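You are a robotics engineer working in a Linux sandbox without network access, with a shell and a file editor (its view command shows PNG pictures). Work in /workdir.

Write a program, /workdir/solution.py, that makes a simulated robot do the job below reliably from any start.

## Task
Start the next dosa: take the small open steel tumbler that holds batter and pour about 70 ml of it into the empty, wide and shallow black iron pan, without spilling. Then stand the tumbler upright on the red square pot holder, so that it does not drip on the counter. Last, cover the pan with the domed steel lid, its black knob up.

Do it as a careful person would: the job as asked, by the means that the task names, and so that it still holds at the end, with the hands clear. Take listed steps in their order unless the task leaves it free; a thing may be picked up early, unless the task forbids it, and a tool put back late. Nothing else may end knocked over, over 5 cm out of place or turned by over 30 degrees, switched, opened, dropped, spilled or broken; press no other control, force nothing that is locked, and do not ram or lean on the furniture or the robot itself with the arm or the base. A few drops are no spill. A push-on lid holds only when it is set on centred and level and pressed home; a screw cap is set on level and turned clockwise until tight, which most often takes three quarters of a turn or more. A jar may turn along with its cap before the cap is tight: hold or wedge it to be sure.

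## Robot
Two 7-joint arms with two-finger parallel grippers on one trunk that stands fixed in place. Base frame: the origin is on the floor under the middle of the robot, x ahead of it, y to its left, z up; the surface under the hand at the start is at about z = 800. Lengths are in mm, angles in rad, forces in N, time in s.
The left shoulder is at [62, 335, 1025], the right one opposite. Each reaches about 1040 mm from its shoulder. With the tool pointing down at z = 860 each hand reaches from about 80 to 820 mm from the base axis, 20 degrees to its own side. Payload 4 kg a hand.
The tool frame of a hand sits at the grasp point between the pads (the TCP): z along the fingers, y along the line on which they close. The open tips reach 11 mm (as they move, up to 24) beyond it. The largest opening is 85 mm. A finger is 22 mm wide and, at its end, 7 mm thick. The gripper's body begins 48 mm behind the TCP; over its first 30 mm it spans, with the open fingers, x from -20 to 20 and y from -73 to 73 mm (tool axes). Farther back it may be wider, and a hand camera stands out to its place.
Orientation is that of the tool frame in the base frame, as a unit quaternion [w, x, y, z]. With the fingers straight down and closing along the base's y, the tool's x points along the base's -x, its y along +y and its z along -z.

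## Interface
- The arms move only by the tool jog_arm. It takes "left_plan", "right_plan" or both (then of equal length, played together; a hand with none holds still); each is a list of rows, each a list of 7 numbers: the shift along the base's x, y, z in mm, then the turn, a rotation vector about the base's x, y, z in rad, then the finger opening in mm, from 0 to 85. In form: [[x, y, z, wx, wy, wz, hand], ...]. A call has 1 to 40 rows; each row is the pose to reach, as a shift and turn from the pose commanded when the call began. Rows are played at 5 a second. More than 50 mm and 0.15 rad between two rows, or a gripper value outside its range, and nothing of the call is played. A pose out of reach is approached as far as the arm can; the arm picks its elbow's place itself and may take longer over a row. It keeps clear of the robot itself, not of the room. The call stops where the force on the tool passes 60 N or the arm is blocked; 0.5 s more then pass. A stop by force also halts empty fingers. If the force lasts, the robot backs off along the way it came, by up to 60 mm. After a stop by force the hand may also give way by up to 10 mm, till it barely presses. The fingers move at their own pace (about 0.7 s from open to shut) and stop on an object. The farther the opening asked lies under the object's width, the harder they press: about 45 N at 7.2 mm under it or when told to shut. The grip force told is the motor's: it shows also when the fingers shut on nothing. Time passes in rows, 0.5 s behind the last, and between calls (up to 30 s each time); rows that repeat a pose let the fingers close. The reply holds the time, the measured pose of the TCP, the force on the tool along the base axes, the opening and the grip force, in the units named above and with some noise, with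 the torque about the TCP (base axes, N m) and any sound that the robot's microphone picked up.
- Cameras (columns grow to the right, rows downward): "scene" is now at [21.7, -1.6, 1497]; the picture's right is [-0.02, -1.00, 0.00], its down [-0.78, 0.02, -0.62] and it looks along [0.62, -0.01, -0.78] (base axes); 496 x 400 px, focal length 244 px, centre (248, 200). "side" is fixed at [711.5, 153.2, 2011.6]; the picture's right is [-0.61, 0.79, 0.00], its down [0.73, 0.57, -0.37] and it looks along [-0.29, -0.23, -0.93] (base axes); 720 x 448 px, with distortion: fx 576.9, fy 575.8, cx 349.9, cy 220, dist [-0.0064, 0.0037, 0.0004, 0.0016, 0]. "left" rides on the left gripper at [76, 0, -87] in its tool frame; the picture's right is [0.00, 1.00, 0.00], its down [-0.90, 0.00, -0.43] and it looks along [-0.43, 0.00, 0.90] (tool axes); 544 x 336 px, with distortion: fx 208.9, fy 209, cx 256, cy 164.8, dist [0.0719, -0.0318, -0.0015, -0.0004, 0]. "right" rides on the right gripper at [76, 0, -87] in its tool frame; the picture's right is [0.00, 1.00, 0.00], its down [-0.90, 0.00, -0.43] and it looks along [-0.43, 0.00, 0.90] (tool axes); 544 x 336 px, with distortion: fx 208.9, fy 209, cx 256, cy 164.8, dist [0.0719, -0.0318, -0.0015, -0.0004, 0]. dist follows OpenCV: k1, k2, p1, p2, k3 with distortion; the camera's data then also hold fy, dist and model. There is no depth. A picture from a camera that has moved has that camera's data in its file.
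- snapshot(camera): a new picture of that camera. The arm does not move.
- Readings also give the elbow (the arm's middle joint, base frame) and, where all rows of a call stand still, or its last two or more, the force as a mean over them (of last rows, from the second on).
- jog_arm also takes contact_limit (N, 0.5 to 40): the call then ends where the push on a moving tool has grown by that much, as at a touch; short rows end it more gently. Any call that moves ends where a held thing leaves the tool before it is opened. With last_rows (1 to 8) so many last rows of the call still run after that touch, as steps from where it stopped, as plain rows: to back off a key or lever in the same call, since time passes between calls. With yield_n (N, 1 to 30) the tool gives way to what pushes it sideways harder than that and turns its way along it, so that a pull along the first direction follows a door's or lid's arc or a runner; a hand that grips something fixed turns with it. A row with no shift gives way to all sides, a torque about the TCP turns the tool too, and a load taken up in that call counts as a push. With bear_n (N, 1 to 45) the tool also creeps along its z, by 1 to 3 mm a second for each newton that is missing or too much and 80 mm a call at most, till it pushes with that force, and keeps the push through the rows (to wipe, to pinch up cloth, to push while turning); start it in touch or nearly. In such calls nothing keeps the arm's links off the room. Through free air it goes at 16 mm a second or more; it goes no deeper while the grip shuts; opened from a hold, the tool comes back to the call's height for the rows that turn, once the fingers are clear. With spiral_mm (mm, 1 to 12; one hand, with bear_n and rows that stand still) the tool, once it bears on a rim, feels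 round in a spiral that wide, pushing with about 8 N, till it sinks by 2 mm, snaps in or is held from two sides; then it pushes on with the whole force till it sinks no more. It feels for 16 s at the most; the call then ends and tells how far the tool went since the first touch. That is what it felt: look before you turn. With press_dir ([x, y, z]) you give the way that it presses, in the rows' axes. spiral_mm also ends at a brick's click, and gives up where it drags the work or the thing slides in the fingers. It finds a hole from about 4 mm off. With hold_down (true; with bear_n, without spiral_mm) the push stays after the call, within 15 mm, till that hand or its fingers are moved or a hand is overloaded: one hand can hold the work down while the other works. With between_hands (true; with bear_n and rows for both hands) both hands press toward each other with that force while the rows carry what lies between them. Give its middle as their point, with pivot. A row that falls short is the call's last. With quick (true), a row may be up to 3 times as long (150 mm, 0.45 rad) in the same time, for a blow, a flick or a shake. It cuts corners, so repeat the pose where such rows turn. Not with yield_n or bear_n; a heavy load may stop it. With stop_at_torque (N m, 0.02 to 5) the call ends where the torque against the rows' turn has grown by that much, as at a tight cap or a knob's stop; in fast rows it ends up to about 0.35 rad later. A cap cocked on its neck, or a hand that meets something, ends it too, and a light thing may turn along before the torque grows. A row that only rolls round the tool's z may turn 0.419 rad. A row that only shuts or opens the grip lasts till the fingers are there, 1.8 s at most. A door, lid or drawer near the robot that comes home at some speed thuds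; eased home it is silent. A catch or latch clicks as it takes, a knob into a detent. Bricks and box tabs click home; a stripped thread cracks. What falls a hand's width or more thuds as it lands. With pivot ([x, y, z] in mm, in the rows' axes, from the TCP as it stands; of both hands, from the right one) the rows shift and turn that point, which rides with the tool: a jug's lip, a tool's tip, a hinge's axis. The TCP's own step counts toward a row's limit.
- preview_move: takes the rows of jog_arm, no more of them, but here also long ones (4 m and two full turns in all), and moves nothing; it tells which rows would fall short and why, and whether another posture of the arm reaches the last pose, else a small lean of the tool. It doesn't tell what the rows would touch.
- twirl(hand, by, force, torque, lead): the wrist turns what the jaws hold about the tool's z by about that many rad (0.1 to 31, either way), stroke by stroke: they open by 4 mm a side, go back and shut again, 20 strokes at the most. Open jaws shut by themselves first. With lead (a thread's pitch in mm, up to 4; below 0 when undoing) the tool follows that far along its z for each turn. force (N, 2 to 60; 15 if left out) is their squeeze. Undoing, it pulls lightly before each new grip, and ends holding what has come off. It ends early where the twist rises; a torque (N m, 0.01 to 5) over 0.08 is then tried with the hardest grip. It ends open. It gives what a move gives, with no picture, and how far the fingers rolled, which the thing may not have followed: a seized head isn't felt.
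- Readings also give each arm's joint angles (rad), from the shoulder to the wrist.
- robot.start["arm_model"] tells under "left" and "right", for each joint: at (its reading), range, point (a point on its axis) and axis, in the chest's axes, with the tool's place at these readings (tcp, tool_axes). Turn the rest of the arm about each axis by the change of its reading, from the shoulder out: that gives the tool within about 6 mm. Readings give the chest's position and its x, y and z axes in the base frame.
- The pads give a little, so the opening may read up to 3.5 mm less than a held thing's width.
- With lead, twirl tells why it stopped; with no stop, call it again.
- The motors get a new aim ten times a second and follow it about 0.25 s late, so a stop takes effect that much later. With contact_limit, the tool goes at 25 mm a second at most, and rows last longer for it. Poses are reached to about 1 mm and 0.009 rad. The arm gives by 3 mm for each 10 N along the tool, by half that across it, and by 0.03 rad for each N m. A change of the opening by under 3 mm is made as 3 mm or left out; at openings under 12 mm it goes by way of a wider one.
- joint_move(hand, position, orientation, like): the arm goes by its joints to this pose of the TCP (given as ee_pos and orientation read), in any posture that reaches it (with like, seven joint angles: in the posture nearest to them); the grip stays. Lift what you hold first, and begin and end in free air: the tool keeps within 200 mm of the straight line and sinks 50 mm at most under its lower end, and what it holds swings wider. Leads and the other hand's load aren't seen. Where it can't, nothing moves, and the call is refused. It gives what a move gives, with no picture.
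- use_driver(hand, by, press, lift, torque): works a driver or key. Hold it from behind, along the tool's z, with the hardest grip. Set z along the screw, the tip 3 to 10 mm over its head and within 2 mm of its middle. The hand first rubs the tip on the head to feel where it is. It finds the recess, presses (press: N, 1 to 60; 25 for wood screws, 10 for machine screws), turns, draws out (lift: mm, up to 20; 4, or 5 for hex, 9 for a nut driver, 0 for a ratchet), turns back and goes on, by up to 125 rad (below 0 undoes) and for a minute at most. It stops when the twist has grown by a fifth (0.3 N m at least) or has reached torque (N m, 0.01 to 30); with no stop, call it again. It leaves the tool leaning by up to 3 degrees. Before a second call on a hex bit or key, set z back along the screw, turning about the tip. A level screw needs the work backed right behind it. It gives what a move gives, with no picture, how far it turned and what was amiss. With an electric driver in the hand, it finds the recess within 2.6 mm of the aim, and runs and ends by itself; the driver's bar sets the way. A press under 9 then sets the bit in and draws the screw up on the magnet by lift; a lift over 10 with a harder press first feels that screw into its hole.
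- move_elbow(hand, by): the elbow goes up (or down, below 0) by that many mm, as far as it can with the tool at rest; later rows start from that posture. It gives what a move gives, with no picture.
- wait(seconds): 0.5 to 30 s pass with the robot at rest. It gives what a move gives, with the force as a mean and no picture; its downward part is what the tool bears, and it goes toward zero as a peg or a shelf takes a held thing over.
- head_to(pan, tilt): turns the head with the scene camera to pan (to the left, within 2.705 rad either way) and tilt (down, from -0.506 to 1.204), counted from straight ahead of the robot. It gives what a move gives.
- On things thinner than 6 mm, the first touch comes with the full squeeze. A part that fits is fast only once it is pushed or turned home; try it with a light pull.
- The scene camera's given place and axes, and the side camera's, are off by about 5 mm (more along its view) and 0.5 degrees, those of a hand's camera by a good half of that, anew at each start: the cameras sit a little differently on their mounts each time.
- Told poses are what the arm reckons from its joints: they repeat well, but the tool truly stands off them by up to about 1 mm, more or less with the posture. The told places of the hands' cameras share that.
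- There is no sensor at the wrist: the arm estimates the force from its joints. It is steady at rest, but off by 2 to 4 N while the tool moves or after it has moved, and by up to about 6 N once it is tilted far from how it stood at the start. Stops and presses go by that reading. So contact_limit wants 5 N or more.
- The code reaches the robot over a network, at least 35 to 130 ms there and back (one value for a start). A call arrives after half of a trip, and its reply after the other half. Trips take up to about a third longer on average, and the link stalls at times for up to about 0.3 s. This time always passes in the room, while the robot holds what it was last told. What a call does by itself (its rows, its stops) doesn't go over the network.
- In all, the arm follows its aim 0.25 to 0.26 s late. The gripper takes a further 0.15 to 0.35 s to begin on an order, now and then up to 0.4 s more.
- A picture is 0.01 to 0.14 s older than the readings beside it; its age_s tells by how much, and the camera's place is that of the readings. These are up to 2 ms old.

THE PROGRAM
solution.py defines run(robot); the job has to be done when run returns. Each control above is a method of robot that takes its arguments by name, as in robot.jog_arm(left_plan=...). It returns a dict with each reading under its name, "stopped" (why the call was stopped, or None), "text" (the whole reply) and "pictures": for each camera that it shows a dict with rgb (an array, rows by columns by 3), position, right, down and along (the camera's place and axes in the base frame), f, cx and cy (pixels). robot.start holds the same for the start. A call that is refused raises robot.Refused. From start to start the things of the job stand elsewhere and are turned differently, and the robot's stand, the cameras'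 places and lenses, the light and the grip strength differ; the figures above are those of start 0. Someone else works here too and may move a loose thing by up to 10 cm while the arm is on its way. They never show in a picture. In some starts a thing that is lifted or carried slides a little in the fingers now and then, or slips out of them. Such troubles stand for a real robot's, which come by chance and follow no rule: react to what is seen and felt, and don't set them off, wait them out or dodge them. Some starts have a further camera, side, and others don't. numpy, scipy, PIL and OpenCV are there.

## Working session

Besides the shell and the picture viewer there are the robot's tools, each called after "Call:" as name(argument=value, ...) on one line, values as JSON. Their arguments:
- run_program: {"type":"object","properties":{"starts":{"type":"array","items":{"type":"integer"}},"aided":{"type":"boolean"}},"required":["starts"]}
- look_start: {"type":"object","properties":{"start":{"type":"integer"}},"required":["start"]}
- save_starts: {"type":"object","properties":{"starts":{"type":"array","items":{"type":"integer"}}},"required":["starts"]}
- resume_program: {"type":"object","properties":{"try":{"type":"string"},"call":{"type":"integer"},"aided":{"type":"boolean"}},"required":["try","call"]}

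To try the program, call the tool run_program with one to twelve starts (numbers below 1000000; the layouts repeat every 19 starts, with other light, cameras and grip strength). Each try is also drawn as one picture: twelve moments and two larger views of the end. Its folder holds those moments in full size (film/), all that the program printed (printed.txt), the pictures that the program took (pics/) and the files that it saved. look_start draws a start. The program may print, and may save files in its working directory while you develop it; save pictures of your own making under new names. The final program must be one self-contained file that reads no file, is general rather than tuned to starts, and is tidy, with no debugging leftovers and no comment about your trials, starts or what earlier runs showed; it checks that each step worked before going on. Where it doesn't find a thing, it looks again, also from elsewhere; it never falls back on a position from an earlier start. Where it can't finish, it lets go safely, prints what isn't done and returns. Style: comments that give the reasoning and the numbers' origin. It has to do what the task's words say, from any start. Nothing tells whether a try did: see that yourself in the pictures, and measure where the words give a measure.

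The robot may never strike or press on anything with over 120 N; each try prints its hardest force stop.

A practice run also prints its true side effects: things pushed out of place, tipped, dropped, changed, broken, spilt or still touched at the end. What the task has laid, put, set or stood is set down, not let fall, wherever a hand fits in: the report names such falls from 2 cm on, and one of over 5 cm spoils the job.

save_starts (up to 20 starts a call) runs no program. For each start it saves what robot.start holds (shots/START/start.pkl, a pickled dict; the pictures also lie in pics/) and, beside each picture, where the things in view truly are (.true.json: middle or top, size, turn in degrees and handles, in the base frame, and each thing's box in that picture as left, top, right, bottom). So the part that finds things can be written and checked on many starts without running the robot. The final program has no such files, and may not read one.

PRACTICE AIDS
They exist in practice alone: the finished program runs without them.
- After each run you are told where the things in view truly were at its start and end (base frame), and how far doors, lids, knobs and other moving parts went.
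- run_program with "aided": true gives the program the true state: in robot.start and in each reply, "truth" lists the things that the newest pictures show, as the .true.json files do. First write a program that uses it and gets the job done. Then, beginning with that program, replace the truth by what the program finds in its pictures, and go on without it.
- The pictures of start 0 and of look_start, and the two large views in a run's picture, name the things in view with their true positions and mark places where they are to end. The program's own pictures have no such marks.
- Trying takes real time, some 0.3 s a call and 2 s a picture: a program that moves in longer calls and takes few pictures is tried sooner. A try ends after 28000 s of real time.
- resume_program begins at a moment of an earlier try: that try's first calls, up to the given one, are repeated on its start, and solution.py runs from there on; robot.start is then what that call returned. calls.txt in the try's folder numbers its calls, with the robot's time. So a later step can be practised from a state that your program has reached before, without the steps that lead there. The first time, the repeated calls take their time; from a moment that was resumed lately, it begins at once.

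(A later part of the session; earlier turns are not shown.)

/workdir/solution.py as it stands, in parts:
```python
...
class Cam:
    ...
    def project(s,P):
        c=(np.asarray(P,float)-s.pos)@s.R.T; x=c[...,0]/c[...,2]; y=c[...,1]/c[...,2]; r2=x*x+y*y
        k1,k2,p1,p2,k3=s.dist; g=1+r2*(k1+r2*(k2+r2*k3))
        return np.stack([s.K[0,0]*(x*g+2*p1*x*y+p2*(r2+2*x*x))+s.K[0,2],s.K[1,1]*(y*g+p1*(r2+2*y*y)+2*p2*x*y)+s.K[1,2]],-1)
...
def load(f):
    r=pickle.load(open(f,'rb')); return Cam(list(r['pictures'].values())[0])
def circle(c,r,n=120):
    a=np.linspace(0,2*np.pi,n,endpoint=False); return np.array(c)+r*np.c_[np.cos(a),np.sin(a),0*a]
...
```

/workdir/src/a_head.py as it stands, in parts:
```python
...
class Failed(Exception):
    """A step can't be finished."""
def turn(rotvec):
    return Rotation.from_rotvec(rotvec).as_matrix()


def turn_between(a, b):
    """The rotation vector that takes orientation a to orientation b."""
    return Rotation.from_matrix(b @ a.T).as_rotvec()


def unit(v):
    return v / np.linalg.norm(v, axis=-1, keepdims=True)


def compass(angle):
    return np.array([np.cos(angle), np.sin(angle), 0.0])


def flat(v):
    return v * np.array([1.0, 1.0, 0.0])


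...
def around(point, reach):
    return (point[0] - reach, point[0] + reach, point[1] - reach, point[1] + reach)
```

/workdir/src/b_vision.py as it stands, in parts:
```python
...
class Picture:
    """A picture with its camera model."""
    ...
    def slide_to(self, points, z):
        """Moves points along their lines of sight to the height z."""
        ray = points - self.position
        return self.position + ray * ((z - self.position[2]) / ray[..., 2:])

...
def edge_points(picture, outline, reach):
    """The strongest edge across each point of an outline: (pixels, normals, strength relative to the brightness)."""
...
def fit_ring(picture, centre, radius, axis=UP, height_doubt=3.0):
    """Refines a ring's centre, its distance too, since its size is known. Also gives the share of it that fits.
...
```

```bash
cd /workdir; cat > src/c_batter.py <<'E'


# ---------------------------------------------------------------------------------- the batter

# The tumbler's inside is a cone, measured by fitting the batter's edge from six sides at three levels.
INNER_FOOT = 25.85
INNER_SLOPE = 0.078
INNER_FLOOR = 2.0
# The point over which the tilted batter stops running, as radius and height. It stands 3.6 mm proud of
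# the wall where the lip begins to flare, because batter is thick. Fitted to levels after tilts of 56 to 76 degrees.
CREST = (29.1, 88.9)


def inner_radius(level):
    return INNER_FOOT + INNER_SLOPE * level


def volume_at(level):
    return np.pi * (inner_radius(level) ** 3 - inner_radius(INNER_FLOOR) ** 3) / (3 * INNER_SLOPE) / 1000


def tilt_that_leaves(volume):
    """The tilt at which the tumbler keeps just this much: all that lies below the crest, slice by slice."""
    tilts = rad(np.arange(95.0, 10.0, -0.5))
    levels = np.arange(INNER_FLOOR + 0.25, TUMBLER_HEIGHT, 0.5)
    radii = inner_radius(levels)
    chord = np.clip((CREST[0] - (CREST[1] - levels) / np.tan(tilts[:, None])) / radii, -1, 1)
    kept = 0.5 * np.sum(radii ** 2 * (np.arccos(chord) - chord * np.sqrt(1 - chord ** 2)), 1) / 1000
    return np.interp(volume, kept, tilts)


def read_level(picture, rim, axis):
    """The batter's level in the tumbler whose rim is at rim, and the tumbler's axis; None if it isn't clear."""
    def surface(p):
        """The batter's edge for p = (shift x, shift y, level), and where the near wall doesn't hide it."""
        centre = rim - axis * (TUMBLER_HEIGHT - p[2]) + [p[0], p[1], 0]
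        edge = circle(centre, inner_radius(p[2]))
        throat = rim - 8 * axis
        return centre, edge, np.linalg.norm(picture.slide_to(edge, throat[2]) - throat, axis=1) < 31

    grey = cv2.GaussianBlur(np.log(picture.rgb.mean(-1) + 10), (0, 0), 0.7)
    sharp = np.minimum(np.hypot(cv2.Sobel(grey, -1, 1, 0), cv2.Sobel(grey, -1, 0, 1)), 0.3)
    best = []
    for level in np.arange(5, 80, 0.5):
        _, edge, open_view = surface((0, 0, level))
        pixels = picture.project(edge[open_view])
        best.append((map_coordinates(sharp, [pixels[:, 1], pixels[:, 0]], order=1).mean(), level))
    p = np.array([0, 0, max(best)[1]])
    for reach in (3, 2, 1.5, 1.5):
        _, edge, open_view = surface(p)
        edges, normal, strength = edge_points(picture, edge, reach)
        ok = open_view & (strength > 0.015)
        p = least_squares(lambda p: np.sum((picture.project(surface(p)[1]) - edges) * normal, 1)[ok], p, loss="cauchy", f_scale=0.2).x
    return p[2], unit(rim - surface(p)[0])
E
cat > src/d_motion.py <<'E'


# ---------------------------------------------------------------------------------- moving

ROW_TIME = 0.2
MOST_ROWS = 40
OPEN, SHUT = 85.0, 0.0
SHOULDER = np.array([62.0, 335.0, 0.0])     # the left one, from the chest
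TOOL_LENGTH = 309.0         # from the wrist to the grasp point, by the arm model
WRIST_ROOM = 315.0          # the elbow folds no further than 243 from shoulder to wrist; this leaves a margin
TOUCH = 8.0                 # N; well over the 4 N by which the force reading wanders


class Dropped(Failed):
    """The thing has left the fingers."""


def tilted(heading, pitch):
    """The tool's orientation with the fingers along heading, pitch below level, and the camera on top."""
    along = compass(heading) * np.cos(pitch) - UP * np.sin(pitch)
    top = compass(heading) * np.sin(pitch) + UP * np.cos(pitch)
    return np.column_stack([top, np.cross(along, top), along])


def eased(rows):
    """Fractions of a way for so many rows, starting and ending gently. The peak speed is pi / 2 of the mean."""
    return (1 - np.cos(np.pi * np.arange(1, rows + 1) / rows)) / 2


class Hand:
    """One arm, moved to poses in the base frame."""

    def __init__(self, robot, name):
        self.robot, self.name = robot, name
        self.side = 1 if name == "left" else -1
        self.shoulder = np.array(robot.start["chest position"]) + SHOULDER * [1, self.side, 1]
        self.opening = OPEN
        self.load = None        # the Thing in the fingers
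        self.rim = None         # the centre of its rim and its axis, in the tool frame
        self.axis = None
        self.parked = False
        self.note(robot.start)

    def note(self, reply):
        w, x, y, z = reply[self.name + "_orientation"]
        self.orientation = Rotation.from_quat([x, y, z, w]).as_matrix()
        self.position = np.array(reply[self.name + "_ee_pos"], float)
        self.gap = reply[self.name + "_finger_gap"]
        if self.load and self.gap < self.load.width - 15:
            name, self.load = self.load.name, None
            raise Dropped(f"the {name} slipped out of the fingers")
        return reply

    def look(self):
        return Picture(self.robot.snapshot(camera=self.name)["pictures"][self.name])

    def wait(self, seconds):
        self.note(self.robot.wait(seconds=seconds))

    def play(self, poses, **options):
        """Plays up to 40 poses as rows, and tells whether the hand got to the last."""
        rows = [[*map(float, position - self.position), *map(float, turn_between(self.orientation, orientation)),
                 self.opening] for position, orientation in poses]
        self.parked = False
        reply = self.note(self.robot.jog_arm(**{self.name + "_plan": rows}, **options))
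        position, orientation = poses[-1]
        return not reply["stopped"] and np.linalg.norm(position - self.position) < 8 \
            and np.linalg.norm(turn_between(self.orientation, orientation)) < 0.05

    def try_move(self, position, orientation=None, speed=180.0, spin=0.5, **options):
        """Goes in a straight line, at no more than speed (mm/s) and spin (rad/s). Tells whether it arrived."""
        start, facing = self.position, self.orientation
        shift = position - start
        twist = np.zeros(3) if orientation is None else turn_between(facing, orientation)
        rows = np.pi / 2 * max(np.linalg.norm(shift) / speed, np.linalg.norm(twist) / spin) / ROW_TIME
        calls = int(rows // MOST_ROWS) + 1
        way = eased(max(2, int(np.ceil(rows / calls))))
        return all(self.play([(start + shift * f, turn(twist * f) @ facing) for f in (call + way) / calls], **options)
                   for call in range(calls))

    def move(self, *pose, **options):
        if not self.try_move(*pose, **options):
            raise Failed(f"the {self.name} hand was stopped on its way")

    def grip(self, opening):
        """Opens or shuts the fingers in place; a row that does only this lasts until they are there."""
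        self.opening = opening
        self.play([(self.position, self.orientation)] * 2)

    def lower(self, most):
        """Sinks by up to most until the load touches down, and tells whether it did.

        Rows of 1.5 mm keep the overrun behind the touch to 2 mm, which the arm's give turns into 6 N.
        """
        steps = np.arange(1, min(MOST_ROWS, int(np.ceil(most / 1.5))) + 1) * 1.5
        return not self.play([(self.position - step * UP, self.orientation) for step in steps], contact_limit=TOUCH)

    def swing(self, position, orientation):
        """Takes the empty hand to a pose by its joints, with the elbow up and the wrist's rolls in mid range.

        From that posture the arm can carry and pour without running into a joint's end.
        """
        wrist = position - TOOL_LENGTH * orientation[:, 2] - self.shoulder
        bearing = np.arctan2(wrist[1], wrist[0])
        like = [float(-self.side * bearing), 0.4, 0.0, 2.0, 0.5, -0.7, 0.0]
        x, y, z, w = Rotation.from_matrix(orientation).as_quat()
        self.parked = False
        reply = self.note(self.robot.joint_move(hand=self.name, position=position.tolist(), orientation=[w, x, y, z], like=like))
        if reply["stopped"] or np.linalg.norm(position - self.position) > 10:
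            raise Failed(f"the {self.name} arm was stopped on its way")

    def raise_ahead(self):
        """The pose between parking and work: ahead of the shoulder, high over everything on the counter."""
        bearing = -self.side * rad(12)
        self.swing(self.shoulder + 450 * compass(bearing) + 190 * UP, tilted(3 * bearing, rad(35)))

    def park(self):
        """Out to its own side and high, clear of the other arm and of the head camera's view."""
        if self.parked:
            return
        if self.position[2] < 1100:
            self.raise_ahead()
        bearing = self.side * rad(45)
        self.swing(self.shoulder + 400 * compass(bearing) + 290 * UP, tilted(bearing, rad(50)))
        self.parked = True

    def heading_for(self, target, pitch, back=0.0):
        """Points the fingers away from the shoulder, turned inward as far as the wrist needs for room,
        at the target and up to back short of it."""
        reach = flat(target - self.shoulder)
        lengths = TOOL_LENGTH * np.cos(pitch) + np.linspace(0, back, 5)
        for inward in rad(np.arange(0, 120, 2)):
            heading = np.arctan2(reach[1], reach[0]) - self.side * inward
            if np.linalg.norm(reach - lengths[:, None] * compass(heading), axis=1).min() > WRIST_ROOM:
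                break
        return heading

    def pose_for(self, rim, heading, tip=np.eye(3)):
        """The tool's pose that puts the load's rim at rim, the load upright and then turned by tip."""
        nominal = tilted(heading, self.load.pitch)
        upright = turn(np.cross(nominal @ self.axis, UP)) @ nominal
        return rim - tip @ upright @ self.rim, tip @ upright

    def load_rim(self):
        return self.position + self.orientation @ self.rim

    def heading(self):
        along = np.cross(UP, self.orientation[:, 1])
        return np.arctan2(along[1], along[0])
E
cat > src/e_job.py <<'E'


# ---------------------------------------------------------------------------------- the job

AMOUNT = 70.0
FIRST_POUR = 60.0           # a degree of tilt is 4 ml, so this can't overshoot; the rest is topped up
CLOSE_ENOUGH = 3.0
LIP_BEARING = rad(60)       # from the fingers' heading to the point of the lip that pours: clear of the left finger
CARRY_Z = 1005.0            # the load's underside clears the pan, the tallest thing on the way, by 40 mm
TRIES = 4


class Thing:
    """What a hand needs to know to take a round thing from the side."""

    def __init__(self, name, find, radius, rim_height, grip, pitch, width, way_in):
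        self.name, self.find, self.radius, self.rim_height = name, find, radius, rim_height
        self.grip = grip            # the grasp point, as (short of the axis, above the rim)
        self.pitch, self.width = pitch, width
        self.way_in = way_in        # where to stop and look on the way to it, as (short of it, above it)

    def grasp_point(self, rim, heading, stand_off=(0, 0)):
        short, above = np.add(self.grip, stand_off)
        return rim - short * compass(heading) + above * UP


# Gripped 26 under the rim with the fingers 25 degrees down, the rim clears the palm by 7 mm, the hand camera
# sees the batter, and the wrist passes over the lid. The last stretch runs along the fingers, under the lip.
TUMBLER = Thing("tumbler", find_tumbler, TUMBLER_RIM, TUMBLER_HEIGHT, grip=(4, -26), pitch=rad(25), width=65,
                way_in=[(120, 130), (60, 58), (60, 28), (0, 0)])
# The pan is out of reach for a hand that points down. At 40 degrees the finger tips end 4 mm over the dome.
LID = Thing("lid", find_lid, LID_RIM, LID_RIM_HEIGHT, grip=(4, KNOB_HEIGHT + 3), pitch=rad(40), width=31,
            way_in=[(110, 140), (48, 48), (0, 0)])


class Job:
    def __init__(self, robot):
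        self.robot = robot
        self.left, self.right = Hand(robot, "left"), Hand(robot, "right")
        self.at_first = None        # the batter in the tumbler before any was poured
        self.picked_from = None

    # ------------------------------------------------------------------ finding

    def head_picture(self):
        return Picture(self.robot.snapshot(camera="scene")["pictures"]["scene"])

    def search(self, name, find, box):
        """Looks for a thing with the head, turning it if need be."""
        for pan, tilt in ((0, 0.9), (0.4, 0.8), (-0.4, 0.8), (0, 0.6)):
            self.robot.head_to(pan=pan, tilt=tilt)
            found = find(self.head_picture(), box)
            if found is not None:
                return found
        raise Failed(f"the {name} is nowhere to be seen")

    # ------------------------------------------------------------------ taking and setting down

    def take(self, hand, thing):
        for idle in (self.left, self.right):
            idle.park()
        rim = self.search(thing.name, thing.find, WORKTOP)
        hand.raise_ahead()
        for _ in range(TRIES):
            rim[2] = COUNTER_Z + thing.rim_height
            heading = hand.heading_for(rim, thing.pitch, back=thing.way_in[0][0])
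            tool = tilted(heading, thing.pitch)
            hand.swing(thing.grasp_point(rim, heading, thing.way_in[0]), tool)
            for k, stand_off in enumerate(thing.way_in):
                if k:
                    hand.move(thing.grasp_point(rim, heading, stand_off), tool, speed=60)
                seen = thing.find(hand.look(), around(rim, 130))
                if seen is None:
                    raise Failed("lost")
                rim[:2] = seen[:2]
            break
        hand.grip(SHUT)
        print("gap", hand.gap)
        hand.load = thing
        hand.rim = hand.orientation.T @ (rim - hand.position)
        hand.axis = hand.orientation.T @ UP
        self.picked_from = rim
        hand.move(hand.position + 15 * UP, speed=40)
        self.check_load(hand)
        hand.move(hand.position + (CARRY_Z - COUNTER_Z - 15) * UP, speed=120)
        self.check_load(hand)

    def check_load(self, hand):
        picture = hand.look()
        rim, share = fit_ring(picture, hand.load_rim(), hand.load.radius, hand.orientation @ hand.axis)
        print("held", hand.load.name, hand.orientation.T @ (rim - hand.position), share)
        return picture, rim

    def carry(self, hand, rim, heading, speed=150):
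        hand.move(*hand.pose_for(rim, heading), speed=speed, spin=0.4)

    def set_down(self, hand, rim, heading):
        thing = hand.load
        self.carry(hand, rim + 14 * UP, heading, speed=100)
        touched = hand.lower(28)
        print("touch", touched, hand.load_rim() - rim)
        hand.look()
        hand.load = None
        hand.grip(OPEN)
        grasp = hand.position
        for short, above in thing.way_in[-2::-1]:
            hand.move(grasp - short * compass(heading) + above * UP, speed=80)
            thing.find(hand.look(), around(rim, 50), rim[2] - thing.rim_height)

    def near_pan(self, hand):
        pan = self.pan
        heading = hand.heading_for(pan, hand.load.pitch)
        z = CARRY_Z + hand.load.rim_height
        for short in (270, 200):
            spot = flat(pan) - short * compass(heading) + (z + 30) * UP
            self.carry(hand, spot, hand.heading_for(spot, hand.load.pitch))
            seen = find_pan(hand.look(), around(pan, 120))
        return seen, heading

    # ------------------------------------------------------------------ the steps

    def batter_left(self):
        hand = self.right
        hand.wait(3)
        picture, rim = self.check_load(hand)
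        level, axis = read_level(picture, rim, hand.orientation @ hand.axis)
        print("level", level, volume_at(level), np.degrees(axis[:2]))
        return volume_at(level)

    def pour(self):
        hand = self.right
        self.left.park()
        self.right.park()
        self.pan = self.search("pan", find_pan, STOVE)
        self.holder = self.search("pot holder", find_holder, WORKTOP)
        self.take(hand, TUMBLER)
        pan, heading = self.near_pan(hand)
        outward = compass(heading + LIP_BEARING)

        def pose(tilt):
            tip = turn(np.cross(UP, outward) * tilt)
            foot = (tip @ (-10 * outward - TUMBLER_HEIGHT * UP))[2]
            lip = flat(pan) - 8 * outward + (PAN_RIM_Z + 14 - min(foot, -30)) * UP
            return hand.pose_for(lip - tip @ outward * TUMBLER_RIM, heading, tip)

        def tip(start, end, rate):
            rows = min(MOST_ROWS, int(np.ceil(np.pi / 2 * abs(end - start) / rate / ROW_TIME)) + 1)
            if not hand.play([pose(start + (end - start) * f) for f in eased(rows)]):
                raise Failed("the tumbler can't be tilted")

        position, orientation = pose(0)
        hand.move(position + 25 * UP, orientation, speed=150)
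        hand.move(position, orientation, speed=80)
        left = self.at_first = self.batter_left()
        extra = 0.0
        for round_ in range(5):
            poured = self.at_first - left
            print("poured", poured)
            if poured > AMOUNT - CLOSE_ENOUGH:
                break
            tilt = tilt_that_leaves(self.at_first - (FIRST_POUR if round_ == 0 else AMOUNT)) + extra
            brink = tilt_that_leaves(left) - rad(6)
            print("tilt", np.degrees([brink, tilt]))
            tip(0, brink, rad(25))
            self.check_load(hand)
            tip(brink, tilt, rad(4))
            hand.wait(6)
            hand.look()
            tip(tilt, 0, rad(25))
            left = self.batter_left()
            extra = tilt - tilt_that_leaves(left)

    def stand_tumbler(self):
        hand = self.right
        z = CARRY_Z + TUMBLER_HEIGHT
        hand.move(hand.position + 25 * UP)
        heading = hand.heading_for(self.holder, TUMBLER.pitch, back=60)
        spot = flat(self.holder) - 260 * compass(heading) + z * UP
        self.carry(hand, spot, hand.heading_for(spot, TUMBLER.pitch))
        holder = find_holder(hand.look(), around(self.holder, 130))
        self.head_picture()
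        self.carry(hand, flat(holder) + z * UP, heading)
        self.head_picture()
        self.carry(hand, holder + (TUMBLER_HEIGHT + 50) * UP, heading)
        self.head_picture()
        self.check_load(hand)
        self.set_down(hand, holder + TUMBLER_HEIGHT * UP, heading)

    def cover_pan(self):
        hand = self.left
        self.right.park()
        self.pan = self.search("pan", find_pan, STOVE)
        self.take(hand, LID)
        pan, heading = self.near_pan(hand)
        self.carry(hand, flat(pan) + CARRY_Z * UP, heading)
        self.check_load(hand)
        self.set_down(hand, flat(pan) + 955 * UP, heading)
        hand.park()
        self.head_picture()


def run(robot):
    job = Job(robot)
    job.pour()
    job.stand_tumbler()
    job.cover_pan()
E
cat > src/z_dev.py <<'E'


# ---- development harness
import pickle, inspect
np.set_printoptions(precision=1, suppress=True, linewidth=200)
_truth = {}
class _Spy:
    def __init__(s, robot): s._r = robot; s.start = robot.start; s.Refused = robot.Refused; s.n = 0; s._t(robot.start)
    def _t(s, r):
        for t in r.get("truth", []): _truth[t["name"]] = t
    def __getattr__(s, name):
        def call(**kw):
            r = getattr(s._r, name)(**kw); s.n += 1; s._t(r)
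            who = [f.function for f in inspect.stack()[1:7] if not f.function.startswith("<")]
            if name == "snapshot":
                tag = [w for w in who if w not in ("look", "head_picture")][0]
                pickle.dump(dict(r, last={k: v for k, v in s.last.items() if k not in ("pictures", "text")}), open("snap_%03d_%s_%s.pkl" % (s.n, kw["camera"], tag), "wb"))
                for n in ("steel tumbler", "steel pan lid"):
                    for t in r.get("truth", []):
                        h = "right" if "tumb" in n else "left"
                        if t["name"] == n and s.last[h + "_finger_gap"] < 80:
                            w, x, y, z = s.last[h + "_orientation"]
                            print("   #%d true in hand" % s.n, Rotation.from_quat([x, y, z, w]).as_matrix().T @ (np.array(t["centre"]) - s.last[h + "_ee_pos"]), "tilt", t["tilt"])
            else:
                s.last = r
                h = kw.get("hand") or ("left" if "left_plan" in kw else "right" if "right_plan" in kw else None)
                if h:
                    print("   #%d t%.0f %s %s" % (s.n, r["time_s"], h[0], "/".join(who[1:4])), np.round(r[h + "_ee_pos"]).astype(int), "q", np.array(r[h + "_joint angles"]), "ez %.0f gap %.1f" % (r[h + "_elbow"][2], r[h + "_finger_gap"]), r["stopped"] or "", [l for l in r["text"].split("\n") if "reach" in l or "sound" in l or "heard" in l] or "")
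            return r
        return call
def _logged(find, name, z):
    def f(picture, box, *a, **k):
        c = find(picture, box, *a, **k)
        t = _truth.get(name)
        if t:
            t = np.array([*t["centre"][:2], t["foot_top_z"][z > 0] + (2 if z == 0 else -0.5)])
            print("   find", name, None if c is None else c - t)
            if USE_TRUTH: return t
        else: print("   find", name, c)
        return c
    return f
find_tumbler = TUMBLER.find = _logged(find_tumbler, "steel tumbler", 1)
find_lid = LID.find = _logged(find_lid, "steel pan lid", 0)
find_pan = _logged(find_pan, "iron dosa pan", 1)
find_holder = _logged(find_holder, "pot holder", 1)
_run = run
def run(robot):
    import sys
    out = sys.stdout
    sys.stdout = open("log.txt", "w", buffering=1)
    try: _run(_Spy(robot))
    finally: sys.stdout = out
    print("".join(l for l in open("log.txt") if not l.startswith("   "))[-600:])
E
cat > build.sh <<'E'
#!/bin/bash
cd /workdir
cat src/[a-e]_*.py > solution.py
case $1 in
 truth) cat src/z_dev.py >> solution.py; echo "USE_TRUTH = True" >> solution.py;;
 dev) cat src/z_dev.py >> solution.py; echo "USE_TRUTH = False" >> solution.py;;
esac
python3 -c "import runpy; runpy.run_path('solution.py')" && wc -l solution.py
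E
chmod +x build.sh; ./build.sh truth
```

```text
706 solution.py
```

Call:
run_program(starts=[2], aided=true)

```text
start 2: the program ran to its end; ended at 203 s after 99 calls; force stops 0; side effects: none; picture: runs/007_start2/film.png
truly, at the start (base frame, mm): steel tumbler middle [323.0, -60.0, 848.0], turned -1.0 degrees; iron dosa pan middle [779.0, -129.0, 954.0], turned -101.0 degrees; pot holder middle [351.0, 310.0, 806.0], turned 30.0 degrees; steel pan lid middle [291.0, -309.0, 832.0], turned -90.0 degrees; right burner knob middle [588.0, -124.0, 881.0], turned to 0.0 degrees (shut 0.0, open 170.0); dinner plate middle [649.0, 78.0, 922.0], turned -90.0 degrees; ragi dosa middle [651.0, 81.0, 916.0], its own corners [[620.0, 171.0, 917.0], [557.0, 70.0, 911.0], [661.0, -13.0, 914.0], [745.0, 82.0, 916.0]], 100% lying open; oil spoon middle [565.0, -350.0, 807.0], turned 82.0 degrees; tongs middle [515.0, -425.0, 815.0], turned -87.0 degrees; lid middle [722.0, -413.0, 940.0], turned -72.0 degrees; left burner knob middle [588.0, 333.0, 881.0], turned to 0.0 degrees (shut 0.0, open 170.0); wooden spatula middle [687.0, -344.0, 869.0], turned -178.0 degrees; paprika jar middle [690.0, -545.0, 1045.0], turned 180.0 degrees
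truly, at the end (base frame, mm): steel tumbler middle [352.0, 310.0, 859.0], turned -38.0 degrees; iron dosa pan middle [779.0, -129.0, 954.0], turned -101.0 degrees; pot holder middle [352.0, 310.0, 806.0], turned 30.0 degrees; steel pan lid middle [779.0, -129.0, 993.0], turned -52.0 degrees; lid middle [690.0, -545.0, 1079.0], turned 180.0 degrees; paprika jar middle [690.0, -545.0, 1045.0], turned 180.0 degrees
truly, parts that move: right burner knob turns from 0 (shut) to 170 (open) degrees: 0 at the start, 0 to 0 on the way, 0 at the end; left burner knob turns from 0 (shut) to 170 (open) degrees: 0 at the start, 0 to 0 on the way, 0 at the end; middle burner knob turns from 0 (shut) to 170 (open) degrees: 0 at the start, 0 to 0 on the way, 0 at the end; left pot cupboard door turns from 0 (shut) to 108 (open) degrees: 0 at the start, 0 to 0 on the way, 0 at the end; right pot cupboard door turns from 0 (shut) to 108 (open) degrees: 0 at the start, 0 to 0 on the way, 0 at the end
6.  66.6]
held tumbler [23.  -3.1 -5.6] 0.9166666666666666
held tumbler [23.1 -3.7 -5.7] 0.925
level 31.165577178427014 67.54682244647253 [-0.1  0.1]
poured 59.865642358638894
tilt [60.5 69.1]
held tumbler [22.9 -2.7 -5.3] 0.825
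held tumbler [23.3 -3.7 -5.2] 0.9083333333333333
level 26.614244037886724 56.25374243024236 [0.1 0.2]
poured 71.15872237486906
held tumbler [23.7 -3.6 -4.7] 0.9166666666666666
touch True [ 1.  -0.4 -0.5]
gap 33.5
held lid [-48.8   0.1  43.4] 0.5916666666666667
held lid [-48.7   0.5  43.6] 0.55
held lid [-48.8  -0.3  43.4] 0.6166666666666667
touch True [ 0.4 -1.1  7.8]
```

```bash
cd /workdir && ls && wc -l src/* && cat src/a_head.py src/b_vision.py
```

```text
base.py
build.sh
fit.py
kin.py
mont.py
pics
probe1.py
probe2.py
probe3.py
probe4.py
runs
shots
solution.py
src
start0
survey.py
t1.py
t2.py
t3.py
t4.py
t5.py
t6.py
tile.py
tilep.py
v.py
viz
   70 src/a_head.py
  173 src/b_vision.py
   54 src/c_batter.py
  149 src/d_motion.py
  206 src/e_job.py
   53 src/z_dev.py
  705 total
"""Start the next dosa: pour 70 ml of batter, stand the tumbler on the pot holder, cover the pan.

The right hand takes the tumbler and the left hand the lid. Each works across the body, because
a hand that is tilted far enough to reach the pan has no room close to its own shoulder.
Tumbler, lid and pan are found as circles of known size, and the amount poured is read from
the fall of the batter's level, which the hand camera sees inside the held tumbler.
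Lengths are in mm, angles in rad and volumes in ml, all in the base frame.
"""
import cv2
import numpy as np
from scipy.ndimage import gaussian_filter1d, map_coordinates, maximum_filter
from scipy.optimize import least_squares
from scipy.spatial.transform import Rotation

UP = np.array([0.0, 0.0, 1.0])
rad = np.radians

# The things' sizes, measured on pictures from several sides.
COUNTER_Z = 800.0
TUMBLER_HEIGHT = 95.5
TUMBLER_RIM = 37.6          # outer radius of the flared lip
HOLDER_SIDE = 140.0
HOLDER_TOP = COUNTER_Z + 12.0
LID_RIM = 116.0
LID_RIM_HEIGHT = 2.0
KNOB_RADIUS = 16.0
KNOB_HEIGHT = 59.0          # from the lid's rim to the widest part of its knob
PAN_RIM = 125.0
PAN_RIM_Z = 966.0           # on the burner
PAN_FLOOR_Z = 944.0

# Where to search, as (x from, x to, y from, y to): the counter in reach, and the stove behind it.
WORKTOP = (120.0, 640.0, -560.0, 660.0)
STOVE = (620.0, 980.0, -340.0, 560.0)


class Failed(Exception):
    """A step can't be finished."""


def turn(rotvec):
    return Rotation.from_rotvec(rotvec).as_matrix()


def turn_between(a, b):
    """The rotation vector that takes orientation a to orientation b."""
    return Rotation.from_matrix(b @ a.T).as_rotvec()


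def unit(v):
    return v / np.linalg.norm(v, axis=-1, keepdims=True)


def compass(angle):
    return np.array([np.cos(angle), np.sin(angle), 0.0])


def flat(v):
    return v * np.array([1.0, 1.0, 0.0])


def circle(centre, radius, axis=UP, count=120):
    a = np.linspace(0, 2 * np.pi, count, endpoint=False)[:, None]
    u = unit(np.cross([0.0, 1.0, 0.0], axis))
    return centre + radius * (np.cos(a) * u + np.sin(a) * np.cross(unit(axis), u))


def around(point, reach):
    return (point[0] - reach, point[0] + reach, point[1] - reach, point[1] + reach)


# ---------------------------------------------------------------------------------- seeing

BLACK = 12.0        # added to brightness before dividing by it, so that grain in the blacks is no edge


class Picture:
    """A picture with its camera model."""

    def __init__(self, data):
        self.rgb = np.asarray(data["rgb"], np.float32)
        self.position = np.array(data["position"], float)
        self.axes = np.array([data["right"], data["down"], data["along"]], float)
        self.matrix = np.array([[data["f"], 0, data["cx"]], [0, data.get("fy", data["f"]), data["cy"]], [0, 0, 1.0]])
        self.dist = np.array(data.get("dist", np.zeros(5)), float)

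    def project(self, points):
        c = (points - self.position) @ self.axes.T
        depth = np.maximum(c[..., 2], 1.0)
        x, y = c[..., 0] / depth, c[..., 1] / depth
        r2 = np.minimum(x * x + y * y, 3.0)     # the lens polynomial folds back outside the picture
        k1, k2, p1, p2, k3 = self.dist
        gain = 1 + r2 * (k1 + r2 * (k2 + r2 * k3))
        xd = x * gain + 2 * p1 * x * y + p2 * (r2 + 2 * x * x)
        yd = y * gain + 2 * p2 * x * y + p1 * (r2 + 2 * y * y)
        return np.stack([xd, yd], -1) * self.matrix[[0, 1], [0, 1]] + self.matrix[:2, 2]

    def shows(self, pixels, margin=2):
        height, width = self.rgb.shape[:2]
        return np.all((pixels >= margin) & (pixels <= np.array([width, height]) - 1 - margin), -1)

    def slide_to(self, points, z):
        """Moves points along their lines of sight to the height z."""
        ray = points - self.position
        return self.position + ray * ((z - self.position[2]) / ray[..., 2:])

    def sample(self, pixels):
        where = [pixels[..., 1], pixels[..., 0]]
        return np.stack([map_coordinates(self.rgb[..., c], where, order=1, mode="nearest") for c in range(3)], -1)

    def colours(self, points):
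        """The colours at those of the points that are in view."""
        pixels = self.project(points)
        return self.sample(pixels[self.shows(pixels)])

    def brightness(self, points):
        colours = self.colours(points)
        return np.median(colours.mean(-1)) if len(colours) else np.nan

    def from_above(self, box, z, step):
        """Redraws the plane at height z as seen from above: the image, its points and which are in view."""
        x, y = np.meshgrid(np.arange(box[0], box[1], step), np.arange(box[2], box[3], step), indexing="ij")
        points = np.stack([x, y, np.full_like(x, z)], -1)
        pixels = self.project(points)
        top = cv2.remap(self.rgb, pixels.astype(np.float32), None, cv2.INTER_LINEAR, borderMode=cv2.BORDER_REPLICATE)
        return top, points, self.shows(pixels)

    def across(self, outline, reach):
        """Colours across a closed outline, inside first: (colours, offsets in px, pixels, outward normals)."""
        pixels = self.project(outline)
        tangent = unit(np.roll(pixels, -1, 0) - np.roll(pixels, 1, 0))
        normal = tangent[:, ::-1] * [1, -1]
        normal *= np.sign(np.sum(normal * (pixels - pixels.mean(0))))
        offsets = np.arange(-reach, reach + 0.01, 0.25)
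        strip = self.sample(pixels[:, None] + normal[:, None] * offsets[:, None])
        return gaussian_filter1d(strip, 0.8, axis=0, mode="wrap"), offsets, pixels, normal


def ring_candidates(picture, box, z, radius, count=6):
    """The likeliest centres of a level ring in the box, each with the share of it that shows as an edge."""
    step = max(1.5, radius / 45)
    pad = radius + 4 * step
    top, points, seen = picture.from_above(np.add(box, [-pad, pad, -pad, pad]), z, step)
    middle = np.array([np.mean(box[:2]), np.mean(box[2:]), z])
    pixel = np.linalg.norm(middle - picture.position) / picture.matrix[0, 0] / step
    # On a log scale an edge is as strong in dim light as in bright.
    top = cv2.GaussianBlur(np.log(top + BLACK), (0, 0), max(1.0, 0.5 * pixel))
    gx, gy = np.gradient(top, axis=(0, 1))
    # Doubling an edge's angle makes light-on-dark and dark-on-light alike. The strength is capped,
    # so that a whole faint ring beats a part of a bright one.
    edge = np.sum((gx + 1j * gy) ** 2, -1) * max(pixel, 1.0) ** 2
    edge = seen * edge / (np.abs(edge) + 0.004)
    size = int(radius / step) + 3
    kx, ky = np.mgrid[-size:size + 1, -size:size + 1]
    band = np.exp(-0.5 * (np.hypot(kx, ky) - radius / step) ** 2)
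    kernel = band / band.sum() * np.exp(2j * np.arctan2(ky, kx))
    score = sum(cv2.filter2D(part(edge).astype(np.float32), -1, part(kernel).astype(np.float32))
                for part in (np.real, np.imag))
    inside = (np.abs(points[..., 0] - middle[0]) <= (box[1] - box[0]) / 2) \
        & (np.abs(points[..., 1] - middle[1]) <= (box[3] - box[2]) / 2)
    peak = inside & (score == maximum_filter(score, int(radius / step / 2))) & (score > 0.05)
    order = np.argsort(-score[peak])[:count]
    return list(zip(points[peak][order], score[peak][order]))


def edge_points(picture, outline, reach):
    """The strongest edge across each point of an outline: (pixels, normals, strength relative to the brightness)."""
    strip, offsets, pixels, normal = picture.across(outline, reach + 1)
    slope = 4 * np.sqrt(np.mean(gaussian_filter1d(strip, 2, axis=1, order=1) ** 2, -1))
    best = 4 + np.argmax((slope * np.exp(-0.5 * (offsets / reach) ** 2))[:, 4:-4], 1)
    before, peak, after = (slope[np.arange(len(best)), best + k] for k in (-1, 0, 1))
    fine = np.clip(0.5 * (before - after) / np.minimum(before - 2 * peak + after, -1e-6), -1, 1)
    strength = peak / (strip.mean((1, 2)) + BLACK) * picture.shows(pixels, reach)
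    return pixels + normal * (offsets[best] + 0.25 * fine)[:, None], normal, strength


def fit_ring(picture, centre, radius, axis=UP, height_doubt=3.0):
    """Refines a ring's centre, its distance too, since its size is known. Also gives the share of it that fits.

    The edges decide, but the height is held to within height_doubt where they leave it open.
    """
    z = centre[2]
    for reach in (4.0, 2.5, 1.5):
        edges, normal, strength = edge_points(picture, circle(centre, radius, axis), reach)
        weight = np.clip(strength / 0.04, 0, 1)

        def misses(c):
            return np.sum((picture.project(circle(c, radius, axis)) - edges) * normal, 1)

        centre = least_squares(lambda c: np.append(weight * misses(c), 0.3 * (c[2] - z) / height_doubt),
                               centre, loss="cauchy", f_scale=0.35).x
    return centre, np.mean((np.abs(misses(centre)) < 0.7) & (strength > 0.02))


def find_ring(picture, box, z, radius, least, looks_right):
    """The centre of the best-fitting ring in the box that looks right, or None."""
    fits = [fit_ring(picture, centre, radius)
            for centre, score in ring_candidates(picture, box, z, radius) if score > 0.6 * least]
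    fits = [(share, centre) for centre, share in fits
            if share > least and abs(centre[2] - z) < 25 and looks_right(centre)]
    return max(fits, key=lambda fit: fit[0])[1] if fits else None


def find_tumbler(picture, box, stand=COUNTER_Z):
    """The centre of the tumbler's rim: a ring with bare, light steel inside."""
    def looks_right(centre):
        inside = picture.colours(circle(centre, 0.8 * TUMBLER_RIM))
        red, _, blue = np.median(inside, 0)
        return np.percentile(inside.mean(-1), 25) > 40 and 0.7 < red / max(blue, 1) < 1.9
    return find_ring(picture, box, stand + TUMBLER_HEIGHT, TUMBLER_RIM, 0.6, looks_right)


def find_lid(picture, box, stand=COUNTER_Z):
    """The centre of the lid's rim: a ring with a bright dome inside and a dark knob over its middle."""
    def looks_right(centre):
        knob = picture.brightness(circle(centre + KNOB_HEIGHT * UP, 0.4 * KNOB_RADIUS))
        return knob < 0.6 * picture.brightness(circle(centre + 25 * UP, 0.6 * LID_RIM))
    return find_ring(picture, box, stand + LID_RIM_HEIGHT, LID_RIM, 0.4, looks_right)


def find_pan(picture, box):
    """The centre of the pan's rim: a ring whose wall is black all round, unlike the plate's beside it."""
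    def looks_right(centre):
        wall = picture.colours(circle(centre - 5 * UP, PAN_RIM - 7)).mean(-1)
        return np.median(wall) < 0.55 * picture.rgb.mean()
    return find_ring(picture, box, PAN_RIM_Z, PAN_RIM, 0.3, looks_right)


def find_holder(picture, box):
    """The middle of the pot holder's top: a red patch of its size, even if something stands before or on it."""
    step = 3.0
    top, points, seen = picture.from_above(np.add(box, [-110, 110, -110, 110]), HOLDER_TOP - 3, step)
    red = seen & (top[..., 0] > 60) & (top[..., 0] > 1.8 * top[..., 1]) & (top[..., 0] > 1.8 * top[..., 2])
    # An opening of 27 mm takes out the holder's loop and the red tongs.
    red = cv2.morphologyEx(red.astype(np.uint8), cv2.MORPH_OPEN, cv2.getStructuringElement(cv2.MORPH_ELLIPSE, (9, 9)))
    count, labels = cv2.connectedComponents(red)
    found = []
    for label in range(1, count):
        patch = points[labels == label][:, :2].astype(np.float32)
        middle, sides, _ = cv2.minAreaRect(patch)
        if len(patch) * step ** 2 > 0.5 * HOLDER_SIDE ** 2 and np.all(np.abs(np.subtract(sides, HOLDER_SIDE)) < 22):
            found.append((len(patch), np.array([*middle, HOLDER_TOP])))
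    return max(found, key=lambda patch: patch[0])[1] if found else None
```

```bash
cd /workdir && cat src/c_batter.py src/d_motion.py
```

```text
# ---------------------------------------------------------------------------------- the batter

# The tumbler's inside is a cone, measured by fitting the batter's edge from six sides at three levels.
INNER_FOOT = 25.85
INNER_SLOPE = 0.078
INNER_FLOOR = 2.0
# The point over which the tilted batter stops running, as radius and height. It stands 3.6 mm proud of
# the wall where the lip begins to flare, because batter is thick. Fitted to levels after tilts of 56 to 76 degrees.
CREST = (29.1, 88.9)


def inner_radius(level):
    return INNER_FOOT + INNER_SLOPE * level


def volume_at(level):
    return np.pi * (inner_radius(level) ** 3 - inner_radius(INNER_FLOOR) ** 3) / (3 * INNER_SLOPE) / 1000


def tilt_that_leaves(volume):
    """The tilt at which the tumbler keeps just this much: all that lies below the crest, slice by slice."""
    tilts = rad(np.arange(95.0, 10.0, -0.5))
    levels = np.arange(INNER_FLOOR + 0.25, TUMBLER_HEIGHT, 0.5)
    radii = inner_radius(levels)
    chord = np.clip((CREST[0] - (CREST[1] - levels) / np.tan(tilts[:, None])) / radii, -1, 1)
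    kept = 0.5 * np.sum(radii ** 2 * (np.arccos(chord) - chord * np.sqrt(1 - chord ** 2)), 1) / 1000
    return np.interp(volume, kept, tilts)


def read_level(picture, rim, axis):
    """The batter's level in the tumbler whose rim is at rim, and the tumbler's axis; None if it isn't clear."""
    def surface(p):
        """The batter's edge for p = (shift x, shift y, level), and where the near wall doesn't hide it."""
        centre = rim - axis * (TUMBLER_HEIGHT - p[2]) + [p[0], p[1], 0]
        edge = circle(centre, inner_radius(p[2]))
        throat = rim - 8 * axis
        return centre, edge, np.linalg.norm(picture.slide_to(edge, throat[2]) - throat, axis=1) < 31

    grey = cv2.GaussianBlur(np.log(picture.rgb.mean(-1) + 10), (0, 0), 0.7)
    sharp = np.minimum(np.hypot(cv2.Sobel(grey, -1, 1, 0), cv2.Sobel(grey, -1, 0, 1)), 0.3)
    best = []
    for level in np.arange(5, 80, 0.5):
        _, edge, open_view = surface((0, 0, level))
        pixels = picture.project(edge[open_view])
        best.append((map_coordinates(sharp, [pixels[:, 1], pixels[:, 0]], order=1).mean(), level))
    p = np.array([0, 0, max(best)[1]])
    for reach in (3, 2, 1.5, 1.5):
        _, edge, open_view = surface(p)
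        edges, normal, strength = edge_points(picture, edge, reach)
        ok = open_view & (strength > 0.015)
        p = least_squares(lambda p: np.sum((picture.project(surface(p)[1]) - edges) * normal, 1)[ok], p, loss="cauchy", f_scale=0.2).x
    return p[2], unit(rim - surface(p)[0])


# ---------------------------------------------------------------------------------- moving

ROW_TIME = 0.2
MOST_ROWS = 40
OPEN, SHUT = 85.0, 0.0
SHOULDER = np.array([62.0, 335.0, 0.0])     # the left one, from the chest
TOOL_LENGTH = 309.0         # from the wrist to the grasp point, by the arm model
WRIST_ROOM = 315.0          # the elbow folds no further than 243 from shoulder to wrist; this leaves a margin
TOUCH = 8.0                 # N; well over the 4 N by which the force reading wanders


class Dropped(Failed):
    """The thing has left the fingers."""


def tilted(heading, pitch):
    """The tool's orientation with the fingers along heading, pitch below level, and the camera on top."""
    along = compass(heading) * np.cos(pitch) - UP * np.sin(pitch)
    top = compass(heading) * np.sin(pitch) + UP * np.cos(pitch)
    return np.column_stack([top, np.cross(along, top), along])


def eased(rows):
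    """Fractions of a way for so many rows, starting and ending gently. The peak speed is pi / 2 of the mean."""
    return (1 - np.cos(np.pi * np.arange(1, rows + 1) / rows)) / 2


class Hand:
    """One arm, moved to poses in the base frame."""

    def __init__(self, robot, name):
        self.robot, self.name = robot, name
        self.side = 1 if name == "left" else -1
        self.shoulder = np.array(robot.start["chest position"]) + SHOULDER * [1, self.side, 1]
        self.opening = OPEN
        self.load = None        # the Thing in the fingers
        self.rim = None         # the centre of its rim and its axis, in the tool frame
        self.axis = None
        self.parked = False
        self.note(robot.start)

    def note(self, reply):
        w, x, y, z = reply[self.name + "_orientation"]
        self.orientation = Rotation.from_quat([x, y, z, w]).as_matrix()
        self.position = np.array(reply[self.name + "_ee_pos"], float)
        self.gap = reply[self.name + "_finger_gap"]
        if self.load and self.gap < self.load.width - 15:
            name, self.load = self.load.name, None
            raise Dropped(f"the {name} slipped out of the fingers")
        return reply

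    def look(self):
        return Picture(self.robot.snapshot(camera=self.name)["pictures"][self.name])

    def wait(self, seconds):
        self.note(self.robot.wait(seconds=seconds))

    def play(self, poses, **options):
        """Plays up to 40 poses as rows, and tells whether the hand got to the last."""
        rows = [[*map(float, position - self.position), *map(float, turn_between(self.orientation, orientation)),
                 self.opening] for position, orientation in poses]
        self.parked = False
        reply = self.note(self.robot.jog_arm(**{self.name + "_plan": rows}, **options))
        position, orientation = poses[-1]
        return not reply["stopped"] and np.linalg.norm(position - self.position) < 8 \
            and np.linalg.norm(turn_between(self.orientation, orientation)) < 0.05

    def try_move(self, position, orientation=None, speed=180.0, spin=0.5, **options):
        """Goes in a straight line, at no more than speed (mm/s) and spin (rad/s). Tells whether it arrived."""
        start, facing = self.position, self.orientation
        shift = position - start
        twist = np.zeros(3) if orientation is None else turn_between(facing, orientation)
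        rows = np.pi / 2 * max(np.linalg.norm(shift) / speed, np.linalg.norm(twist) / spin) / ROW_TIME
        calls = int(rows // MOST_ROWS) + 1
        way = eased(max(2, int(np.ceil(rows / calls))))
        return all(self.play([(start + shift * f, turn(twist * f) @ facing) for f in (call + way) / calls], **options)
                   for call in range(calls))

    def move(self, *pose, **options):
        if not self.try_move(*pose, **options):
            raise Failed(f"the {self.name} hand was stopped on its way")

    def grip(self, opening):
        """Opens or shuts the fingers in place; a row that does only this lasts until they are there."""
        self.opening = opening
        self.play([(self.position, self.orientation)] * 2)

    def lower(self, most):
        """Sinks by up to most until the load touches down, and tells whether it did.

        Rows of 1.5 mm keep the overrun behind the touch to 2 mm, which the arm's give turns into 6 N.
        """
        steps = np.arange(1, min(MOST_ROWS, int(np.ceil(most / 1.5))) + 1) * 1.5
        return not self.play([(self.position - step * UP, self.orientation) for step in steps], contact_limit=TOUCH)

    def swing(self, position, orientation):
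        """Takes the empty hand to a pose by its joints, with the elbow up and the wrist's rolls in mid range.

        From that posture the arm can carry and pour without running into a joint's end.
        """
        wrist = position - TOOL_LENGTH * orientation[:, 2] - self.shoulder
        bearing = np.arctan2(wrist[1], wrist[0])
        like = [float(-self.side * bearing), 0.4, 0.0, 2.0, 0.5, -0.7, 0.0]
        x, y, z, w = Rotation.from_matrix(orientation).as_quat()
        self.parked = False
        reply = self.note(self.robot.joint_move(hand=self.name, position=position.tolist(), orientation=[w, x, y, z], like=like))
        if reply["stopped"] or np.linalg.norm(position - self.position) > 10:
            raise Failed(f"the {self.name} arm was stopped on its way")

    def raise_ahead(self):
        """The pose between parking and work: ahead of the shoulder, high over everything on the counter."""
        bearing = -self.side * rad(12)
        self.swing(self.shoulder + 450 * compass(bearing) + 190 * UP, tilted(3 * bearing, rad(35)))

    def park(self):
        """Out to its own side and high, clear of the other arm and of the head camera's view."""
        if self.parked:
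            return
        if self.position[2] < 1100:
            self.raise_ahead()
        bearing = self.side * rad(45)
        self.swing(self.shoulder + 400 * compass(bearing) + 290 * UP, tilted(bearing, rad(50)))
        self.parked = True

    def heading_for(self, target, pitch, back=0.0):
        """Points the fingers away from the shoulder, turned inward as far as the wrist needs for room,
        at the target and up to back short of it."""
        reach = flat(target - self.shoulder)
        lengths = TOOL_LENGTH * np.cos(pitch) + np.linspace(0, back, 5)
        for inward in rad(np.arange(0, 120, 2)):
            heading = np.arctan2(reach[1], reach[0]) - self.side * inward
            if np.linalg.norm(reach - lengths[:, None] * compass(heading), axis=1).min() > WRIST_ROOM:
                break
        return heading

    def pose_for(self, rim, heading, tip=np.eye(3)):
        """The tool's pose that puts the load's rim at rim, the load upright and then turned by tip."""
        nominal = tilted(heading, self.load.pitch)
        upright = turn(np.cross(nominal @ self.axis, UP)) @ nominal
        return rim - tip @ upright @ self.rim, tip @ upright

    def load_rim(self):
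        return self.position + self.orientation @ self.rim

    def heading(self):
        along = np.cross(UP, self.orientation[:, 1])
        return np.arctan2(along[1], along[0])
```

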